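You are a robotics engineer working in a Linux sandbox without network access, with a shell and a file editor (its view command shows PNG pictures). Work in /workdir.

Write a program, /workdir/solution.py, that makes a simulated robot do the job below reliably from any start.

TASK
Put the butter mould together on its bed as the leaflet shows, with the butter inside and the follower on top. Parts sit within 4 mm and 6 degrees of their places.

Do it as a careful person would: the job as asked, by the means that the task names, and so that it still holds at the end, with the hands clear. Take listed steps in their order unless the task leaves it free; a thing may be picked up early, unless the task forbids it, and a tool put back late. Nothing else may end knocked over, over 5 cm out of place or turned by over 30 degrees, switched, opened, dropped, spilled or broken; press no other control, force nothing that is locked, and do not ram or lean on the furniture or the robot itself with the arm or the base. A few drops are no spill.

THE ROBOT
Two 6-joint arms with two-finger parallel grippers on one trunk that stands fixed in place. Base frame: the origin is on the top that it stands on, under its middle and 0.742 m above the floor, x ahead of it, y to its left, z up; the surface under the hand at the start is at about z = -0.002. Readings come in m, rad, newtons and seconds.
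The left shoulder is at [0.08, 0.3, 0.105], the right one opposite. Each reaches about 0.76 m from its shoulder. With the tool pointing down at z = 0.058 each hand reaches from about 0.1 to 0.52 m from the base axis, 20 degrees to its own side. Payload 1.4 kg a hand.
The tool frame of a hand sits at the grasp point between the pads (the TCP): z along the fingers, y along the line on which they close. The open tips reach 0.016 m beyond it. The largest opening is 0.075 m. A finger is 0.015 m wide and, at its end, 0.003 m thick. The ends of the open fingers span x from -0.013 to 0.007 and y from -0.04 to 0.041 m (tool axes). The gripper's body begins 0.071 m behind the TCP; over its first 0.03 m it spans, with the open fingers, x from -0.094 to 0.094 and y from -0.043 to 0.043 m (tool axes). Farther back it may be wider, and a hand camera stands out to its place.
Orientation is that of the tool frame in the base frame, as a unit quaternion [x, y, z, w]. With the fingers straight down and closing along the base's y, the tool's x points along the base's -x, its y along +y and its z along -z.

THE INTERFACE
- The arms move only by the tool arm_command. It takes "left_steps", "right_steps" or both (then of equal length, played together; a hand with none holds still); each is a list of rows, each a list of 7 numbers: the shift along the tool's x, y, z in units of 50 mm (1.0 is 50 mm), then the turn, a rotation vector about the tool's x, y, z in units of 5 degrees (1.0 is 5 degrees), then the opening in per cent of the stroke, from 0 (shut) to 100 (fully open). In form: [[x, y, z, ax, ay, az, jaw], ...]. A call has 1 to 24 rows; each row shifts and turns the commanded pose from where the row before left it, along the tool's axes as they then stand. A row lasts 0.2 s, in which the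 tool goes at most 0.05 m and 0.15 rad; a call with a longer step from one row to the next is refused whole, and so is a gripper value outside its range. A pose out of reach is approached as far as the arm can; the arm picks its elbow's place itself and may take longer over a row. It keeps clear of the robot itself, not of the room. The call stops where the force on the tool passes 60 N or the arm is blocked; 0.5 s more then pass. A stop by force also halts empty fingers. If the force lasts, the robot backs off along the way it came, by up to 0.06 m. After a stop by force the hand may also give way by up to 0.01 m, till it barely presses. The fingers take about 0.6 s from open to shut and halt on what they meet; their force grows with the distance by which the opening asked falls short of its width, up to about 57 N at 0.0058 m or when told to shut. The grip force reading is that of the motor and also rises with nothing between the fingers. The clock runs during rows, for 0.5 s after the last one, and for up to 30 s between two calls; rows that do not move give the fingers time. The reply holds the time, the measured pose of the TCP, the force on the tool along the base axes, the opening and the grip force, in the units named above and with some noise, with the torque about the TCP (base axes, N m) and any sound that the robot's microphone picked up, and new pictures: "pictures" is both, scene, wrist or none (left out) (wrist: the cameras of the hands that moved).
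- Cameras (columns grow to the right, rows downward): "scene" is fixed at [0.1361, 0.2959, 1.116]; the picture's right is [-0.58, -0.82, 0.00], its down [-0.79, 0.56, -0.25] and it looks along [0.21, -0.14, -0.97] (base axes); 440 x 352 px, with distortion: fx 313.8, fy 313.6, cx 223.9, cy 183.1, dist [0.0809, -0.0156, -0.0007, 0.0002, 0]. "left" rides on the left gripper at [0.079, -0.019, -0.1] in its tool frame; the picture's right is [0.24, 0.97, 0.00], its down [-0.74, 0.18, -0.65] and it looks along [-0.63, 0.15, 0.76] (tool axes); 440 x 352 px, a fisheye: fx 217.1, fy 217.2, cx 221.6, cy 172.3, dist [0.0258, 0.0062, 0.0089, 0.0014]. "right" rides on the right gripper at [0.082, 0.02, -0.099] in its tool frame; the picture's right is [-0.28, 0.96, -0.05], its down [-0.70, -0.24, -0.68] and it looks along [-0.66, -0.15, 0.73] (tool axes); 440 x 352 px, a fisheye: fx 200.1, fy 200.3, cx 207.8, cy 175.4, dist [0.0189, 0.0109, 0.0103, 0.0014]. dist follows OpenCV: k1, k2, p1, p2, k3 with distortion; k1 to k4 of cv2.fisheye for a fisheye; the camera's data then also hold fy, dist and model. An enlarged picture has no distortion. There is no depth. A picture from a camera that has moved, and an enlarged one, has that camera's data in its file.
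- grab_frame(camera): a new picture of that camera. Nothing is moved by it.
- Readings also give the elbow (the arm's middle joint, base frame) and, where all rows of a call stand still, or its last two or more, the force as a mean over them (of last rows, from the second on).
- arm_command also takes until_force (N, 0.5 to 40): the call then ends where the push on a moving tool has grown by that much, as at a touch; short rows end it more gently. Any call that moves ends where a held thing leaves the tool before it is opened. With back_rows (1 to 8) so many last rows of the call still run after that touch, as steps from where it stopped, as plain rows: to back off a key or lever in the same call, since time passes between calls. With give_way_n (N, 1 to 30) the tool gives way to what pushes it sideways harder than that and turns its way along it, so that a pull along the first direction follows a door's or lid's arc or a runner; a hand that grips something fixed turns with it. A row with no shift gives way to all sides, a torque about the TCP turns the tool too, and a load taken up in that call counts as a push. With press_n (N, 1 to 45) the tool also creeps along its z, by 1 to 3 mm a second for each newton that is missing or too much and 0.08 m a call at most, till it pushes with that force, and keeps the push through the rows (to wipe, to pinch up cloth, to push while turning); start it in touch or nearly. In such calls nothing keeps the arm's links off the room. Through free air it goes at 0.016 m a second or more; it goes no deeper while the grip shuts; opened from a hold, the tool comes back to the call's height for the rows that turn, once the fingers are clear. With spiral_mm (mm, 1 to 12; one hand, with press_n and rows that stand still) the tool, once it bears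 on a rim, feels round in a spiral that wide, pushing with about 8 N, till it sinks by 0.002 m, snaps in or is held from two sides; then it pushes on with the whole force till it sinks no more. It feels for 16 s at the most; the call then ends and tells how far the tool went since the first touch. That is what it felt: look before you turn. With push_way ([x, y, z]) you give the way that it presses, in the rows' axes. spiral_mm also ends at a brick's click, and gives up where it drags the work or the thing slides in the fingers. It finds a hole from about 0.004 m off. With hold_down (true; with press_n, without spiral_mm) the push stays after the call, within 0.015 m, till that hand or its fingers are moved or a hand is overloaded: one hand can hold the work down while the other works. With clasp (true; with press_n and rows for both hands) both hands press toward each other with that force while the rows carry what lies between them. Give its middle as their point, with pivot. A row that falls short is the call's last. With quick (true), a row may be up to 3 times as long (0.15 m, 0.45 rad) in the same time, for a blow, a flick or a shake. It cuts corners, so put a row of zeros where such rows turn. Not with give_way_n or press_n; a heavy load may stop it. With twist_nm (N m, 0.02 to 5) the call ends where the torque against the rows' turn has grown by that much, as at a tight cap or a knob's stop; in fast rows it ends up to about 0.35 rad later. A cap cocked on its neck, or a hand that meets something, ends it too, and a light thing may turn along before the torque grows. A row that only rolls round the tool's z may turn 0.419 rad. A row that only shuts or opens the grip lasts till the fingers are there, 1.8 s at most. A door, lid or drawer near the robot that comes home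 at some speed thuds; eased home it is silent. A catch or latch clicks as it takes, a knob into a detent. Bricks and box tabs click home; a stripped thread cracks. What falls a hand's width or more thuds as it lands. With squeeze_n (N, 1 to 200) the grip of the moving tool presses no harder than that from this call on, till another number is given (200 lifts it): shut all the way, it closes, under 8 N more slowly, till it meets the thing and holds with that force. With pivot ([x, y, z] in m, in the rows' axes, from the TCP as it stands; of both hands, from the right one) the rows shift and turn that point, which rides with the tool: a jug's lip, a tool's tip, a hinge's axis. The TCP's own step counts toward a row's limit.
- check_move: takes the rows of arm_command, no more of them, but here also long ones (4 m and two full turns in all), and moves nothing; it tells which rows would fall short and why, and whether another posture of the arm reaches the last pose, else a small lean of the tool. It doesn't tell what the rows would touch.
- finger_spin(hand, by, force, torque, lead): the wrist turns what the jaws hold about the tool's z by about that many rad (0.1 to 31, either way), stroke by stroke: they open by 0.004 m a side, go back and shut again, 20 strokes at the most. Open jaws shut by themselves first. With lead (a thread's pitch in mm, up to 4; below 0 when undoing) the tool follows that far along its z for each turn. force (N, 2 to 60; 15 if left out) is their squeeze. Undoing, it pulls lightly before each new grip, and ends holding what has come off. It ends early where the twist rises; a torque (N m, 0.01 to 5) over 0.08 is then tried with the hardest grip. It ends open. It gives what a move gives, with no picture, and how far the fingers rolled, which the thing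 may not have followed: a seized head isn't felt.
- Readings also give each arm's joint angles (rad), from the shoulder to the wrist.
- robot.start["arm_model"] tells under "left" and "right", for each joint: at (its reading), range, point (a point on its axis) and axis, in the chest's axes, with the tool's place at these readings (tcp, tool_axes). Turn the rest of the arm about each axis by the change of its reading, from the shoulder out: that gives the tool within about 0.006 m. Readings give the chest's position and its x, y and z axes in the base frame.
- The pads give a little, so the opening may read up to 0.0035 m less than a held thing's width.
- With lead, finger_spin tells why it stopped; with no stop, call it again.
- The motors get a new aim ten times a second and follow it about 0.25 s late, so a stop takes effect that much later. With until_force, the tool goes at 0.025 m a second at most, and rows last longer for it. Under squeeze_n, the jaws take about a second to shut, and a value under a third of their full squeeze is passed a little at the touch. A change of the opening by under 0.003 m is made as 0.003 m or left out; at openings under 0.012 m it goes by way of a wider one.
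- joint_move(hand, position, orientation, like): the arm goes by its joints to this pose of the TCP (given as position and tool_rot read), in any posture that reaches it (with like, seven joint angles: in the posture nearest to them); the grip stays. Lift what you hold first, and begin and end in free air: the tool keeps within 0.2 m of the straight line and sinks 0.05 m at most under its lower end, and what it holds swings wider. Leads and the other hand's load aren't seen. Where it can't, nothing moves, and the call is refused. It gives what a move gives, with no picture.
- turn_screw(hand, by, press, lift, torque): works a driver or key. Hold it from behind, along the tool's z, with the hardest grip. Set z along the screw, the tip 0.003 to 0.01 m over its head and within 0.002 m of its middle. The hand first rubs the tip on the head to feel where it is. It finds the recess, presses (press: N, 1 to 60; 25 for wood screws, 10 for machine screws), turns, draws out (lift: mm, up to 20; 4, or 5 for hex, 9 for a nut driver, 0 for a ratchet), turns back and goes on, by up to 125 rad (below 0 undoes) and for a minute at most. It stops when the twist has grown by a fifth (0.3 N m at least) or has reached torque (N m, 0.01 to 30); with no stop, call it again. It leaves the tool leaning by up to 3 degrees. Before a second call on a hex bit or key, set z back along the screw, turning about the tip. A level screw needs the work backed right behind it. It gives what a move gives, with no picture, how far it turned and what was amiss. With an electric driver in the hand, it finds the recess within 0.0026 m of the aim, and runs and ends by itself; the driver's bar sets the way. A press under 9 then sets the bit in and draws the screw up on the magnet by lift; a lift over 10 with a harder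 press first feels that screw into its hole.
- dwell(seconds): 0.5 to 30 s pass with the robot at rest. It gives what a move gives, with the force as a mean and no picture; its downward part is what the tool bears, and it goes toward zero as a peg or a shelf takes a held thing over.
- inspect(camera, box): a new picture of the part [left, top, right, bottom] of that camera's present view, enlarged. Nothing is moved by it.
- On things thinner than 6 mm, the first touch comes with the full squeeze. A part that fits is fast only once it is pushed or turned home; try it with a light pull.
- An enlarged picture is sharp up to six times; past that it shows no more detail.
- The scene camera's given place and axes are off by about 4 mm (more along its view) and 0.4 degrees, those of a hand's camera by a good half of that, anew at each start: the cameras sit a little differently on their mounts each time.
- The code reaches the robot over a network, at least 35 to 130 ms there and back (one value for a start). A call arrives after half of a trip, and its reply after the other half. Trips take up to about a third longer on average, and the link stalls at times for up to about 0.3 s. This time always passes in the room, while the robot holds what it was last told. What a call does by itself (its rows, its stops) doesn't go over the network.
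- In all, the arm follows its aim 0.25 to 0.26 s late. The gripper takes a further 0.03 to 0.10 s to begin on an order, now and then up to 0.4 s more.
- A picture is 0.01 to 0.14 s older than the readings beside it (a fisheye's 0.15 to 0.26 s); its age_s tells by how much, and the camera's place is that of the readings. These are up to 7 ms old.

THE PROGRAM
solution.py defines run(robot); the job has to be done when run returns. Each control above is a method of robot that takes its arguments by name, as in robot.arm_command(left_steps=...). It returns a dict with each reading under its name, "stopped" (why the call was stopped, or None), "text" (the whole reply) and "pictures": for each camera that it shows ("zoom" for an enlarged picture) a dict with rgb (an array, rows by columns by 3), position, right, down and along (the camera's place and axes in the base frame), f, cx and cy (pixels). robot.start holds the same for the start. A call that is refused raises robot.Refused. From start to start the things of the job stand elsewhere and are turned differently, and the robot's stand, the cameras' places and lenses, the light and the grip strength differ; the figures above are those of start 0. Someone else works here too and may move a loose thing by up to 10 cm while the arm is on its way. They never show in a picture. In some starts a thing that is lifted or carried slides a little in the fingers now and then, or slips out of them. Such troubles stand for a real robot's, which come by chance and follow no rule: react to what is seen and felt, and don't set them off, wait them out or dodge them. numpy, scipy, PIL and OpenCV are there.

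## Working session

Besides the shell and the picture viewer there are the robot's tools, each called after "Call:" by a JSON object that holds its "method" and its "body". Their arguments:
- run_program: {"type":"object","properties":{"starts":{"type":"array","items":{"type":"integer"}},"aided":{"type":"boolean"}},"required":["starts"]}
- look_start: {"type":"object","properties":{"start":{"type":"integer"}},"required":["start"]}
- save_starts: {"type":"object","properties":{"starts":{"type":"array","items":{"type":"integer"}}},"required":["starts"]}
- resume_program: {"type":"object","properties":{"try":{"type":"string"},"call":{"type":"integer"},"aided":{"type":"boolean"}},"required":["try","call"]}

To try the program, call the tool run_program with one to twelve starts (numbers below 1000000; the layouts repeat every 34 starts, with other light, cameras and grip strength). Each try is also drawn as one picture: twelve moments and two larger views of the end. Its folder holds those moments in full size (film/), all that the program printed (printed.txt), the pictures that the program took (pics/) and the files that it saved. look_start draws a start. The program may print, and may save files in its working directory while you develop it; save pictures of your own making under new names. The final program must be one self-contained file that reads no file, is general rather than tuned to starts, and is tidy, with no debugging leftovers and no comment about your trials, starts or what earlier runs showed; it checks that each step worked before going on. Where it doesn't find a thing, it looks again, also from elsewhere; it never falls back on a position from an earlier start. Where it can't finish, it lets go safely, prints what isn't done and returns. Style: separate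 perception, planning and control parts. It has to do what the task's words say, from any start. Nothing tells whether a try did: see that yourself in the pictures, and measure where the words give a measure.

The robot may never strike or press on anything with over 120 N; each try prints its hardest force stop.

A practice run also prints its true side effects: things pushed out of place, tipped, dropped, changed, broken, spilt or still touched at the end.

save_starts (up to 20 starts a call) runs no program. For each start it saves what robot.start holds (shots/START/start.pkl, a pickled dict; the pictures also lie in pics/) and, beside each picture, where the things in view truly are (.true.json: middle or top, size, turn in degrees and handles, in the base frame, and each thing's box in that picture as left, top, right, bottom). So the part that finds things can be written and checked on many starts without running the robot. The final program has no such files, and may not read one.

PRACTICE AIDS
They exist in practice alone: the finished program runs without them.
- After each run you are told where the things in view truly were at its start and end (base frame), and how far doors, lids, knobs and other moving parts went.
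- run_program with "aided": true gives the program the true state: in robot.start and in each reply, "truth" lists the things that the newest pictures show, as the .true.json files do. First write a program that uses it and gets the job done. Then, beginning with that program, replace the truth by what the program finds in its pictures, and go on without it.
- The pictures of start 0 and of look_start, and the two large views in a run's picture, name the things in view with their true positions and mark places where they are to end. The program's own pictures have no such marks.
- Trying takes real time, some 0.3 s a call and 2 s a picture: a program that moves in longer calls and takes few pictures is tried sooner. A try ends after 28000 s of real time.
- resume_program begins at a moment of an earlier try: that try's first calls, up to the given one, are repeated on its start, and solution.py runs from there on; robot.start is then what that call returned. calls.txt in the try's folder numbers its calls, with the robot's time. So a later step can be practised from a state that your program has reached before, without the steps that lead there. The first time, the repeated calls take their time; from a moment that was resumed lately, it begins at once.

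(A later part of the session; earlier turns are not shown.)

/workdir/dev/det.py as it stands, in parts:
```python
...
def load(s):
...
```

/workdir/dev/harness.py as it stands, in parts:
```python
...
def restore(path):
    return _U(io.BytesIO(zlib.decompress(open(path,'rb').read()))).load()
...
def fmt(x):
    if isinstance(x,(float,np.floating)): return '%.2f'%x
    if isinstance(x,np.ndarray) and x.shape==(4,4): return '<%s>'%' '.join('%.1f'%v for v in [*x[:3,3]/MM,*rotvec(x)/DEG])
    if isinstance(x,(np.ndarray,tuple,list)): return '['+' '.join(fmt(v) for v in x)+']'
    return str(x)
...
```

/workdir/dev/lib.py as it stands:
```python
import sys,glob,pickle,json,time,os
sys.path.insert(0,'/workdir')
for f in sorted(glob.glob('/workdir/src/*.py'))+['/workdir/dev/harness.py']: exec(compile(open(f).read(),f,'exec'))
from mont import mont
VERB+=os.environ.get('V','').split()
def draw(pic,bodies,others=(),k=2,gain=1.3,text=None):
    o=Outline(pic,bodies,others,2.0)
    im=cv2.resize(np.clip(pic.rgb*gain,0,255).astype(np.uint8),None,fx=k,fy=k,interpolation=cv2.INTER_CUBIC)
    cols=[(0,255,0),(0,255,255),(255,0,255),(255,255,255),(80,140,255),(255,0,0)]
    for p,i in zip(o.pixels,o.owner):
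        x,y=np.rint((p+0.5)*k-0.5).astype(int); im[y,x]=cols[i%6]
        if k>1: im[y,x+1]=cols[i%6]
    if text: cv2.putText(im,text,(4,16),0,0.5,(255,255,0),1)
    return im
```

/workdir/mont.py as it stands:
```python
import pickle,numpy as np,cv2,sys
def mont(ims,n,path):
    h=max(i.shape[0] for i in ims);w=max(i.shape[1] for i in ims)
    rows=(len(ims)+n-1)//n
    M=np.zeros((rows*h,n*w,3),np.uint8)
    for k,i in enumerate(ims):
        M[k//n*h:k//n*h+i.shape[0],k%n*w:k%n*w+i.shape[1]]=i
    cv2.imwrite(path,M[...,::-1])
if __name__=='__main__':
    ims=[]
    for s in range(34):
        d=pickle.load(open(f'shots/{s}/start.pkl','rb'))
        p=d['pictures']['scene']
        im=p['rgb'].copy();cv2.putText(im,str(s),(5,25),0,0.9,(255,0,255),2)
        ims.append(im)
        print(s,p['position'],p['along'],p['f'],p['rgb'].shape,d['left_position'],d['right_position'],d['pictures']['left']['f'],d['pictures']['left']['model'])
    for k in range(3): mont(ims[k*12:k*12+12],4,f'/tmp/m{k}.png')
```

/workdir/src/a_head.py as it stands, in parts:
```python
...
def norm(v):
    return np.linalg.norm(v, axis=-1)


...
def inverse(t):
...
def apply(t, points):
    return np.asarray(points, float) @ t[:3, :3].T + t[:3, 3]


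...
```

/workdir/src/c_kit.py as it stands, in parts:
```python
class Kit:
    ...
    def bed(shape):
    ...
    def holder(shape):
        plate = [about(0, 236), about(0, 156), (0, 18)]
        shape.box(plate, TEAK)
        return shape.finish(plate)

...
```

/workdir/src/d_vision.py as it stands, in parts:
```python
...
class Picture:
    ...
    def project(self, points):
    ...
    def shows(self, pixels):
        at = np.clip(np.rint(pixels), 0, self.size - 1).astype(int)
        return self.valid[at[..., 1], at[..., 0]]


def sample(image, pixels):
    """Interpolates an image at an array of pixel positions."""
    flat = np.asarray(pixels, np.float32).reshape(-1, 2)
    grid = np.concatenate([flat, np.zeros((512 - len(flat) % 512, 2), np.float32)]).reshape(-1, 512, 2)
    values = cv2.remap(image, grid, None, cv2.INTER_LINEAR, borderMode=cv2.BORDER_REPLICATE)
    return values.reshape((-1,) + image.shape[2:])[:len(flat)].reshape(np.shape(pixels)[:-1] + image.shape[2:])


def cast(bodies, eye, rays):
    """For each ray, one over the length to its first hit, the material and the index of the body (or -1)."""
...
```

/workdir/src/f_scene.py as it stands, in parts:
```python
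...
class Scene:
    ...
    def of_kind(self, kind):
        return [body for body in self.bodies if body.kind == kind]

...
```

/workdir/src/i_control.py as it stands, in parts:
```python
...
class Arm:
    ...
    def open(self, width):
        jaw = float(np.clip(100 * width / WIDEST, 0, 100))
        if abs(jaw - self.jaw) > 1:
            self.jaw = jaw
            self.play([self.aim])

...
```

```bash
cd /workdir && python - <<'E'
import json,glob,numpy as np
for s in range(34):
    T={}
    for f in glob.glob(f'shots/{s}/pics/*.true.json'):
        for t in json.load(open(f))['things']: T[t['name'],tuple(t['centre'])]=t
    if s==0: print(sorted({k[0] for k in T}))
    o=[]
    for t in T.values():
        c=np.array(t['centre'][:2]);d=[c-(0.06,y) for y in(.3,-.3)]
        if t['name']=='long mould side':
            a=np.radians(t['yaw']);n=np.array([-np.sin(a),np.cos(a)])
            o.append('S '+' '.join('%.2f/%.2f'%(np.linalg.norm(v),abs(v@n)) for v in d))
        if t['name'] in('butter pat','knobbed follower'): o.append(t['name'][:1]+' %.2f'%min(np.linalg.norm(v) for v in d))
    print(s,len(T),*sorted(o),sep=' | ')
E
cat dev/stat.py | head -20
```

```text
['board holder', 'brass pin', 'butter pat', 'buttermilk jug', 'knobbed follower', 'long mould side', 'marble slab', 'pin holder', 'short mould end', 'tie bar']
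0 | 14 | S 0.50/0.50 0.63/0.25 | S 0.55/0.55 0.66/0.30 | b 0.55 | k 0.42
1 | 15 | S 0.54/0.54 0.68/0.34 | S 0.59/0.59 0.70/0.39 | b 0.47 | k 0.30
2 | 14 | S 0.58/0.46 0.34/0.14 | S 0.63/0.51 0.32/0.09 | b 0.67 | k 0.59
3 | 15 | S 0.45/0.43 0.56/0.35 | S 0.51/0.48 0.60/0.40 | b 0.39 | k 0.26
4 | 14 | S 0.48/0.45 0.54/0.04 | S 0.53/0.50 0.54/0.01 | b 0.30 | k 0.47
5 | 15 | S 0.55/0.40 0.52/0.47 | S 0.59/0.45 0.56/0.52 | b 0.19 | k 0.29
6 | 14 | S 0.57/0.55 0.55/0.10 | S 0.61/0.60 0.56/0.15 | b 0.52 | k 0.32
7 | 15 | S 0.56/0.46 0.53/0.45 | S 0.60/0.50 0.57/0.49 | b 0.30 | k 0.14
8 | 15 | S 0.50/0.49 0.49/0.22 | S 0.54/0.53 0.51/0.27 | b 0.42 | k 0.20
9 | 14 | S 0.50/0.49 0.47/0.05 | S 0.54/0.54 0.48/0.10 | b 0.52 | k 0.18
10 | 0
11 | 14 | S 0.48/0.44 0.66/0.07 | S 0.52/0.49 0.67/0.12 | b 0.34 | k 0.56
12 | 14 | S 0.57/0.55 0.46/0.03 | S 0.62/0.60 0.46/0.08 | b 0.21 | k 0.53
13 | 15 | S 0.51/0.49 0.60/0.10 | S 0.56/0.54 0.61/0.14 | b 0.51 | k 0.24
14 | 14 | S 0.46/0.42 0.58/0.04 | S 0.51/0.47 0.57/0.01 | b 0.23 | k 0.35
15 | 14 | S 0.56/0.41 0.29/0.17 | S 0.59/0.46 0.26/0.12 | b 0.35 | k 0.49
16 | 15 | S 0.58/0.47 0.47/0.40 | S 0.62/0.52 0.52/0.45 | b 0.43 | k 0.18
17 | 14 | S 0.52/0.46 0.36/0.13 | S 0.56/0.52 0.35/0.07 | b 0.36 | k 0.52
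18 | 15 | S 0.47/0.47 0.56/0.17 | S 0.52/0.52 0.58/0.22 | b 0.50 | k 0.33
19 | 15 | S 0.52/0.48 0.76/0.22 | S 0.56/0.53 0.77/0.27 | b 0.51 | k 0.33
20 | 15 | S 0.60/0.42 0.50/0.47 | S 0.64/0.47 0.55/0.52 | b 0.38 | k 0.22
21 | 14 | S 0.45/0.45 0.68/0.32 | S 0.50/0.50 0.71/0.37 | b 0.48 | k 0.26
22 | 11 | S 0.48/0.47 0.63/0.13 | S 0.53/0.52 0.64/0.18 | b 0.55 | k 0.49
23 | 0
24 | 13 | S 0.76/0.44 0.51/0.51 | S 0.78/0.49 0.56/0.56 | b 0.35 | k 0.26
25 | 15 | S 0.48/0.47 0.52/0.21 | S 0.52/0.52 0.54/0.26 | b 0.44 | k 0.23
26 | 14 | S 0.44/0.43 0.62/0.12 | S 0.49/0.48 0.63/0.16 | b 0.51 | k 0.31
27 | 14 | S 0.54/0.51 0.51/0.01 | S 0.59/0.56 0.51/0.07 | b 0.53 | k 0.23
28 | 14 | S 0.48/0.46 0.50/0.05 | S 0.53/0.50 0.49/0.00 | b 0.23 | k 0.46
29 | 14 | S 0.55/0.49 0.38/0.10 | S 0.59/0.53 0.37/0.05 | b 0.45 | k 0.30
30 | 14 | S 0.56/0.47 0.25/0.13 | S 0.60/0.52 0.23/0.07 | b 0.58 | k 0.51
31 | 14 | S 0.51/0.42 0.57/0.12 | S 0.55/0.47 0.56/0.07 | b 0.35 | k 0.59
32 | 0
33 | 0
exec(open('/workdir/dev/det.py').read().split("if __name__")[0])
out=[];ims=[]
for s in map(int,sys.argv[2:]):
    S,V,truth=load(s);S.find_bed(V);S.find_holder(V)
    if not truth: continue
    hs=[t for t in truth if t['name']=='long mould side']
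    off=np.mean([b.centre for b in S.of_kind('side')],0)-np.mean([t['centre'] for t in hs],0) if S.holder else np.zeros(3)
    views=[S.top_view(p,S.bed.centre,.55) for p in V]
    for t in truth:
        k=NAMES.get(t['name'])
        if k not in('pin','bar','butter','follower'): continue
        b=S.kit.body(k);best=(-1,)
        for a in range(0,360,90):
            b.local=turn(z=(t['yaw']+a)*DEG)@S.kit.rests(k)[0];b.local=shift(*(t['centre']+off-b.centre))@b.local
            f=Fit(V[:1],[b],S.bodies,{b:level_doubt(b,3,3)}).search().refine()
            if f.support()[0]>best[0]: best=(*f.support(),b.local)
        b.local=best[2];S.bodies.append(b);b.sup=best[:2]
        if k=='pin':
            for p in V[:2]:
                u=np.int32(p.project(b.centre)*3);im=np.pad(draw(p,[b],S.bodies,3),((90,90),(90,90),(0,0)));u=np.clip(u,0,[3900,3100]);ims.append(im[u[1]:u[1]+180,u[0]:u[0]+180].copy())
```

Call:
{"method": "save_starts", "body": {"starts": [204,205,206,207,208,209,210,211,212,213,214,215,216,217,218,219,220]}}

```text
shots/204: start.pkl, pics/000_scene.true.json, pics/000_right.true.json, pics/000_left.true.json
shots/205: start.pkl, pics/000_scene.true.json, pics/000_right.true.json, pics/000_left.true.json
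shots/206: start.pkl, pics/000_scene.true.json, pics/000_right.true.json, pics/000_left.true.json
shots/207: start.pkl, pics/000_scene.true.json, pics/000_right.true.json, pics/000_left.true.json
shots/208: start.pkl, pics/000_scene.true.json, pics/000_right.true.json, pics/000_left.true.json
shots/209: start.pkl, pics/000_scene.true.json, pics/000_right.true.json, pics/000_left.true.json
shots/210: start.pkl, pics/000_scene.true.json, pics/000_right.true.json, pics/000_left.true.json
shots/211: start.pkl, pics/000_scene.true.json, pics/000_right.true.json, pics/000_left.true.json
shots/212: start.pkl, pics/000_scene.true.json, pics/000_right.true.json, pics/000_left.true.json
shots/213: start.pkl, pics/000_scene.true.json, pics/000_right.true.json, pics/000_left.true.json
shots/214: start.pkl, 
shots/215: start.pkl, pics/000_scene.true.json, pics/000_right.true.json, pics/000_left.true.json
shots/216: start.pkl, pics/000_scene.true.json, pics/000_right.true.json, pics/000_left.true.json
shots/217: start.pkl, pics/000_scene.true.json, pics/000_right.true.json, pics/000_left.true.json
shots/218: start.pkl, pics/000_scene.true.json, pics/000_right.true.json, pics/000_left.true.json
shots/219: start.pkl, pics/000_scene.true.json, pics/000_right.true.json, pics/000_left.true.json
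shots/220: start.pkl, pics/000_scene.true.json, pics/000_right.true.json, pics/000_left.true.json
```

Call:
{"method": "save_starts", "body": {"starts": [221,222,223,224,225,226,228,229,230,231,232,233,234,235,239,240,274,308]}}

```text
shots/221: start.pkl, pics/000_scene.true.json, pics/000_right.true.json, pics/000_left.true.json
shots/222: start.pkl, pics/000_scene.true.json, pics/000_right.true.json, pics/000_left.true.json
shots/223: start.pkl, pics/000_scene.true.json, pics/000_right.true.json, pics/000_left.true.json
shots/224: start.pkl, pics/000_scene.true.json, pics/000_right.true.json, pics/000_left.true.json
shots/225: start.pkl, pics/000_scene.true.json, pics/000_right.true.json, pics/000_left.true.json
shots/226: start.pkl, pics/000_scene.true.json, pics/000_right.true.json, pics/000_left.true.json
shots/228: start.pkl, pics/000_scene.true.json, pics/000_right.true.json, pics/000_left.true.json
shots/229: start.pkl, pics/000_scene.true.json, pics/000_right.true.json, pics/000_left.true.json
shots/230: start.pkl, pics/000_scene.true.json, pics/000_right.true.json, pics/000_left.true.json
shots/231: start.pkl, pics/000_scene.true.json, pics/000_right.true.json, pics/000_left.true.json
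shots/232: start.pkl, pics/000_scene.true.json, pics/000_right.true.json, pics/000_left.true.json
shots/233: start.pkl, pics/000_scene.true.json, pics/000_right.true.json, pics/000_left.true.json
shots/234: start.pkl, pics/000_scene.true.json, pics/000_right.true.json, pics/000_left.true.json
shots/235: start.pkl, pics/000_scene.true.json, pics/000_right.true.json, pics/000_left.true.json
shots/239: start.pkl, pics/000_scene.true.json, pics/000_right.true.json, pics/000_left.true.json
shots/240: start.pkl, pics/000_scene.true.json, pics/000_right.true.json, pics/000_left.true.json
shots/274: start.pkl, pics/000_scene.true.json, pics/000_right.true.json, pics/000_left.true.json
shots/308: start.pkl, pics/000_scene.true.json, pics/000_right.true.json, pics/000_left.true.json
```

```bash
cd /workdir && export OMP_NUM_THREADS=1 OPENBLAS_NUM_THREADS=1 && python - <<'E'
exec(open('/workdir/dev/lib.py').read())
for s in (104,107,110,112,115,121,126,129,131,132,133,134):
    S,V,truth=restore(f'sv/s{s}.pkl');print(s,s%34,'%.2f'%S.kit.scale,fmt(inverse(S.holder.local)@S.bed.local),fmt(inverse(S.bed.local)@S.of_kind('leaflet')[0].local))
for g in ((0,34,204),(1,205,239),(2,206,240,274,308),(6,210)):
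  for s in g:
    T={}
    for f in glob.glob(f'shots/{s}/pics/*.true.json'):
        for t in json.load(open(f))['things']: T[t['name'],tuple(t['centre'])]=t
    print(s,*['%s %.2f %.2f %d'%(t['name'][:3],*t['centre'][:2],t['yaw']) for k,t in sorted(T.items()) if t['name'][:4] in('boar','butt','knob','tie ','marb')],sep=' | ')
E
```

```text
104 2 1.07 <-15.6 -239.2 25.5 -0.4 0.0 9.8> <-380.8 227.4 -23.5 0.0 0.0 1.1>
107 5 1.01 <-15.0 -201.1 24.1 -0.6 -0.1 -3.5> <-363.7 267.7 -22.2 0.0 0.0 -5.3>
110 8 0.93 <-72.6 -228.7 21.0 -0.0 0.3 -11.0> <-431.8 179.4 -20.5 0.0 0.0 0.9>
112 10 1.07 <-19.0 -189.3 25.2 -0.5 0.1 3.0> <-387.2 236.1 -23.5 0.0 0.0 2.3>
115 13 1.03 <4.1 -202.0 23.1 -0.1 0.0 5.8> <-411.6 180.7 -22.7 0.0 0.0 -2.4>
121 19 0.92 <177.2 -198.8 21.2 -0.3 0.1 -16.9> <-369.3 248.8 -20.3 0.0 0.0 6.5>
126 24 0.93 <-72.5 -221.8 20.2 0.0 -0.1 2.9> <-358.3 220.3 -20.5 0.0 0.0 -7.3>
129 27 1.07 <27.8 -222.9 25.4 -0.4 -0.0 9.5> <-402.2 224.7 -23.6 0.0 0.0 1.0>
131 29 0.93 <15.1 -181.0 21.2 -0.3 -0.1 -1.0> <-394.7 226.3 -20.4 0.0 0.0 5.6>
132 30 1.05 <2.2 -185.4 25.1 -0.5 -0.0 0.6> <-392.0 199.5 -23.2 0.0 0.0 -11.1>
133 31 0.97 <68.6 -190.5 23.1 -0.5 0.1 13.9> <-379.9 229.2 -21.4 0.0 0.0 5.8>
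134 32 1.04 <31.6 -232.5 23.9 -0.0 0.0 5.2> <-364.3 265.1 -22.9 0.0 0.0 8.4>
0 | boa 0.53 0.13 -115 | but 0.61 0.35 -19 | but 0.30 -0.43 82 | kno 0.46 0.41 131 | mar 0.58 0.34 -124 | tie 0.14 -0.07 -106 | tie 0.26 0.05 103
34 | boa 0.53 0.13 -115 | but 0.61 0.35 -19 | but 0.30 -0.43 82 | kno 0.46 0.41 131 | mar 0.58 0.34 -124 | tie 0.14 -0.07 -106 | tie 0.26 0.05 103
204 | boa 0.53 0.13 -115 | but 0.61 0.35 -19 | but 0.30 -0.43 82 | kno 0.46 0.41 131 | mar 0.58 0.34 -124 | tie 0.14 -0.07 -106 | tie 0.26 0.05 103
1 | boa 0.57 0.14 -109 | but 0.71 0.50 -108 | but 0.48 0.50 -140 | but 0.59 -0.37 83 | kno 0.29 0.48 180 | mar 0.44 0.47 -118 | tie 0.15 0.19 151 | tie 0.40 -0.02 98
205 | boa 0.57 0.14 -109 | but 0.71 0.50 -108 | but 0.48 0.50 -140 | but 0.59 -0.37 83 | kno 0.29 0.48 180 | mar 0.44 0.47 -118 | tie 0.15 0.19 151 | tie 0.40 -0.02 98
239 | boa 0.57 0.14 -109 | but 0.71 0.50 -108 | but 0.48 0.50 -140 | but 0.59 -0.37 83 | kno 0.29 0.48 180 | mar 0.44 0.47 -118 | tie 0.15 0.19 151 | tie 0.40 -0.02 98
2 | boa 0.38 -0.18 174 | but 0.82 -0.25 -176 | but 0.68 -0.05 -175 | kno 0.64 0.18 -9 | mar 0.70 0.05 144 | tie 0.15 -0.04 179 | tie 0.40 0.26 -137
206 | boa 0.38 -0.18 174 | but 0.82 -0.25 -176 | but 0.68 -0.05 -175 | kno 0.64 0.18 -9 | mar 0.70 0.05 144 | tie 0.15 -0.04 179 | tie 0.40 0.26 -137
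240 | boa 0.38 -0.18 174 | but 0.82 -0.25 -176 | but 0.68 -0.05 -175 | kno 0.64 0.18 -9 | mar 0.70 0.05 145 | tie 0.15 -0.04 179 | tie 0.40 0.26 -137
274 | boa 0.38 -0.18 174 | but 0.82 -0.25 -176 | but 0.68 -0.05 -175 | kno 0.64 0.18 -9 | mar 0.70 0.05 145 | tie 0.15 -0.04 179 | tie 0.40 0.26 -137
308 | boa 0.38 -0.18 174 | but 0.82 -0.25 -176 | but 0.68 -0.05 -175 | kno 0.64 0.18 -9 | mar 0.70 0.05 145 | tie 0.15 -0.04 179 | tie 0.40 0.26 -137
6 | boa 0.52 -0.01 -138 | but 0.81 0.27 -128 | but 0.58 0.25 151 | but 0.38 -0.50 65 | kno 0.34 0.43 -77 | mar 0.54 0.31 -112 | tie 0.22 0.26 134 | tie 0.32 -0.06 -121
210 | boa 0.52 -0.01 -138 | but 0.81 0.27 -128 | but 0.58 0.25 151 | but 0.38 -0.50 65 | kno 0.34 0.43 -77 | mar 0.54 0.31 -112 | tie 0.22 0.26 134 | tie 0.32 -0.06 -121
```

```bash
cd /workdir && export OMP_NUM_THREADS=1 OPENBLAS_NUM_THREADS=1 && python - <<'E'
exec(open('/workdir/dev/lib.py').read())
ims=[]
for s in (104,107,110,112,115,121,126,129,131,132,133,134):
    S,V,truth=restore(f'sv/s{s}.pkl');L=S.of_kind('leaflet')[0];k=L.shape.mm
    x,t=np.meshgrid(np.linspace(-215,215,400),np.linspace(1.02,0,280))
    P=apply(L.local,np.stack([x,153*t,265*t],-1)*k)
    def sc(p):
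        u=p.project(P[::20,::20]);vis=p.shows(u)&(cast(p.robot,p.eye,P[::20,::20].reshape(-1,3)-p.eye)[0]<1).reshape(u.shape[:2])
        return vis.mean()**4*cv2.contourArea(cv2.convexHull(np.float32(u.reshape(-1,2))))
    p=max(V,key=sc);ims.append(sample(p.rgb,p.project(P)))
mont(ims,4,'/tmp/a.png')
import collections
C=collections.Counter()
for s in range(34):
    T={}
    for f in glob.glob(f'shots/{s}/pics/*.true.json'):
        for t in json.load(open(f))['things']: T[t['name'],tuple(t['centre'])]=t
    h=[t['yaw'] for t in T.values() if t['name']=='board holder']
    for t in T.values(): C[t['name'],t['tilt'],(round((t['yaw']-h[0])/5)*5%360 if 'mould ' in t['name'] and 'leaf' not in t['name'] and h else '')]+=1
print(sorted(C.items()))
E
```

```text
Traceback (most recent call last):
  File "<stdin>", line 20, in <module>
TypeError: '<' not supported between instances of 'str' and 'int'
```

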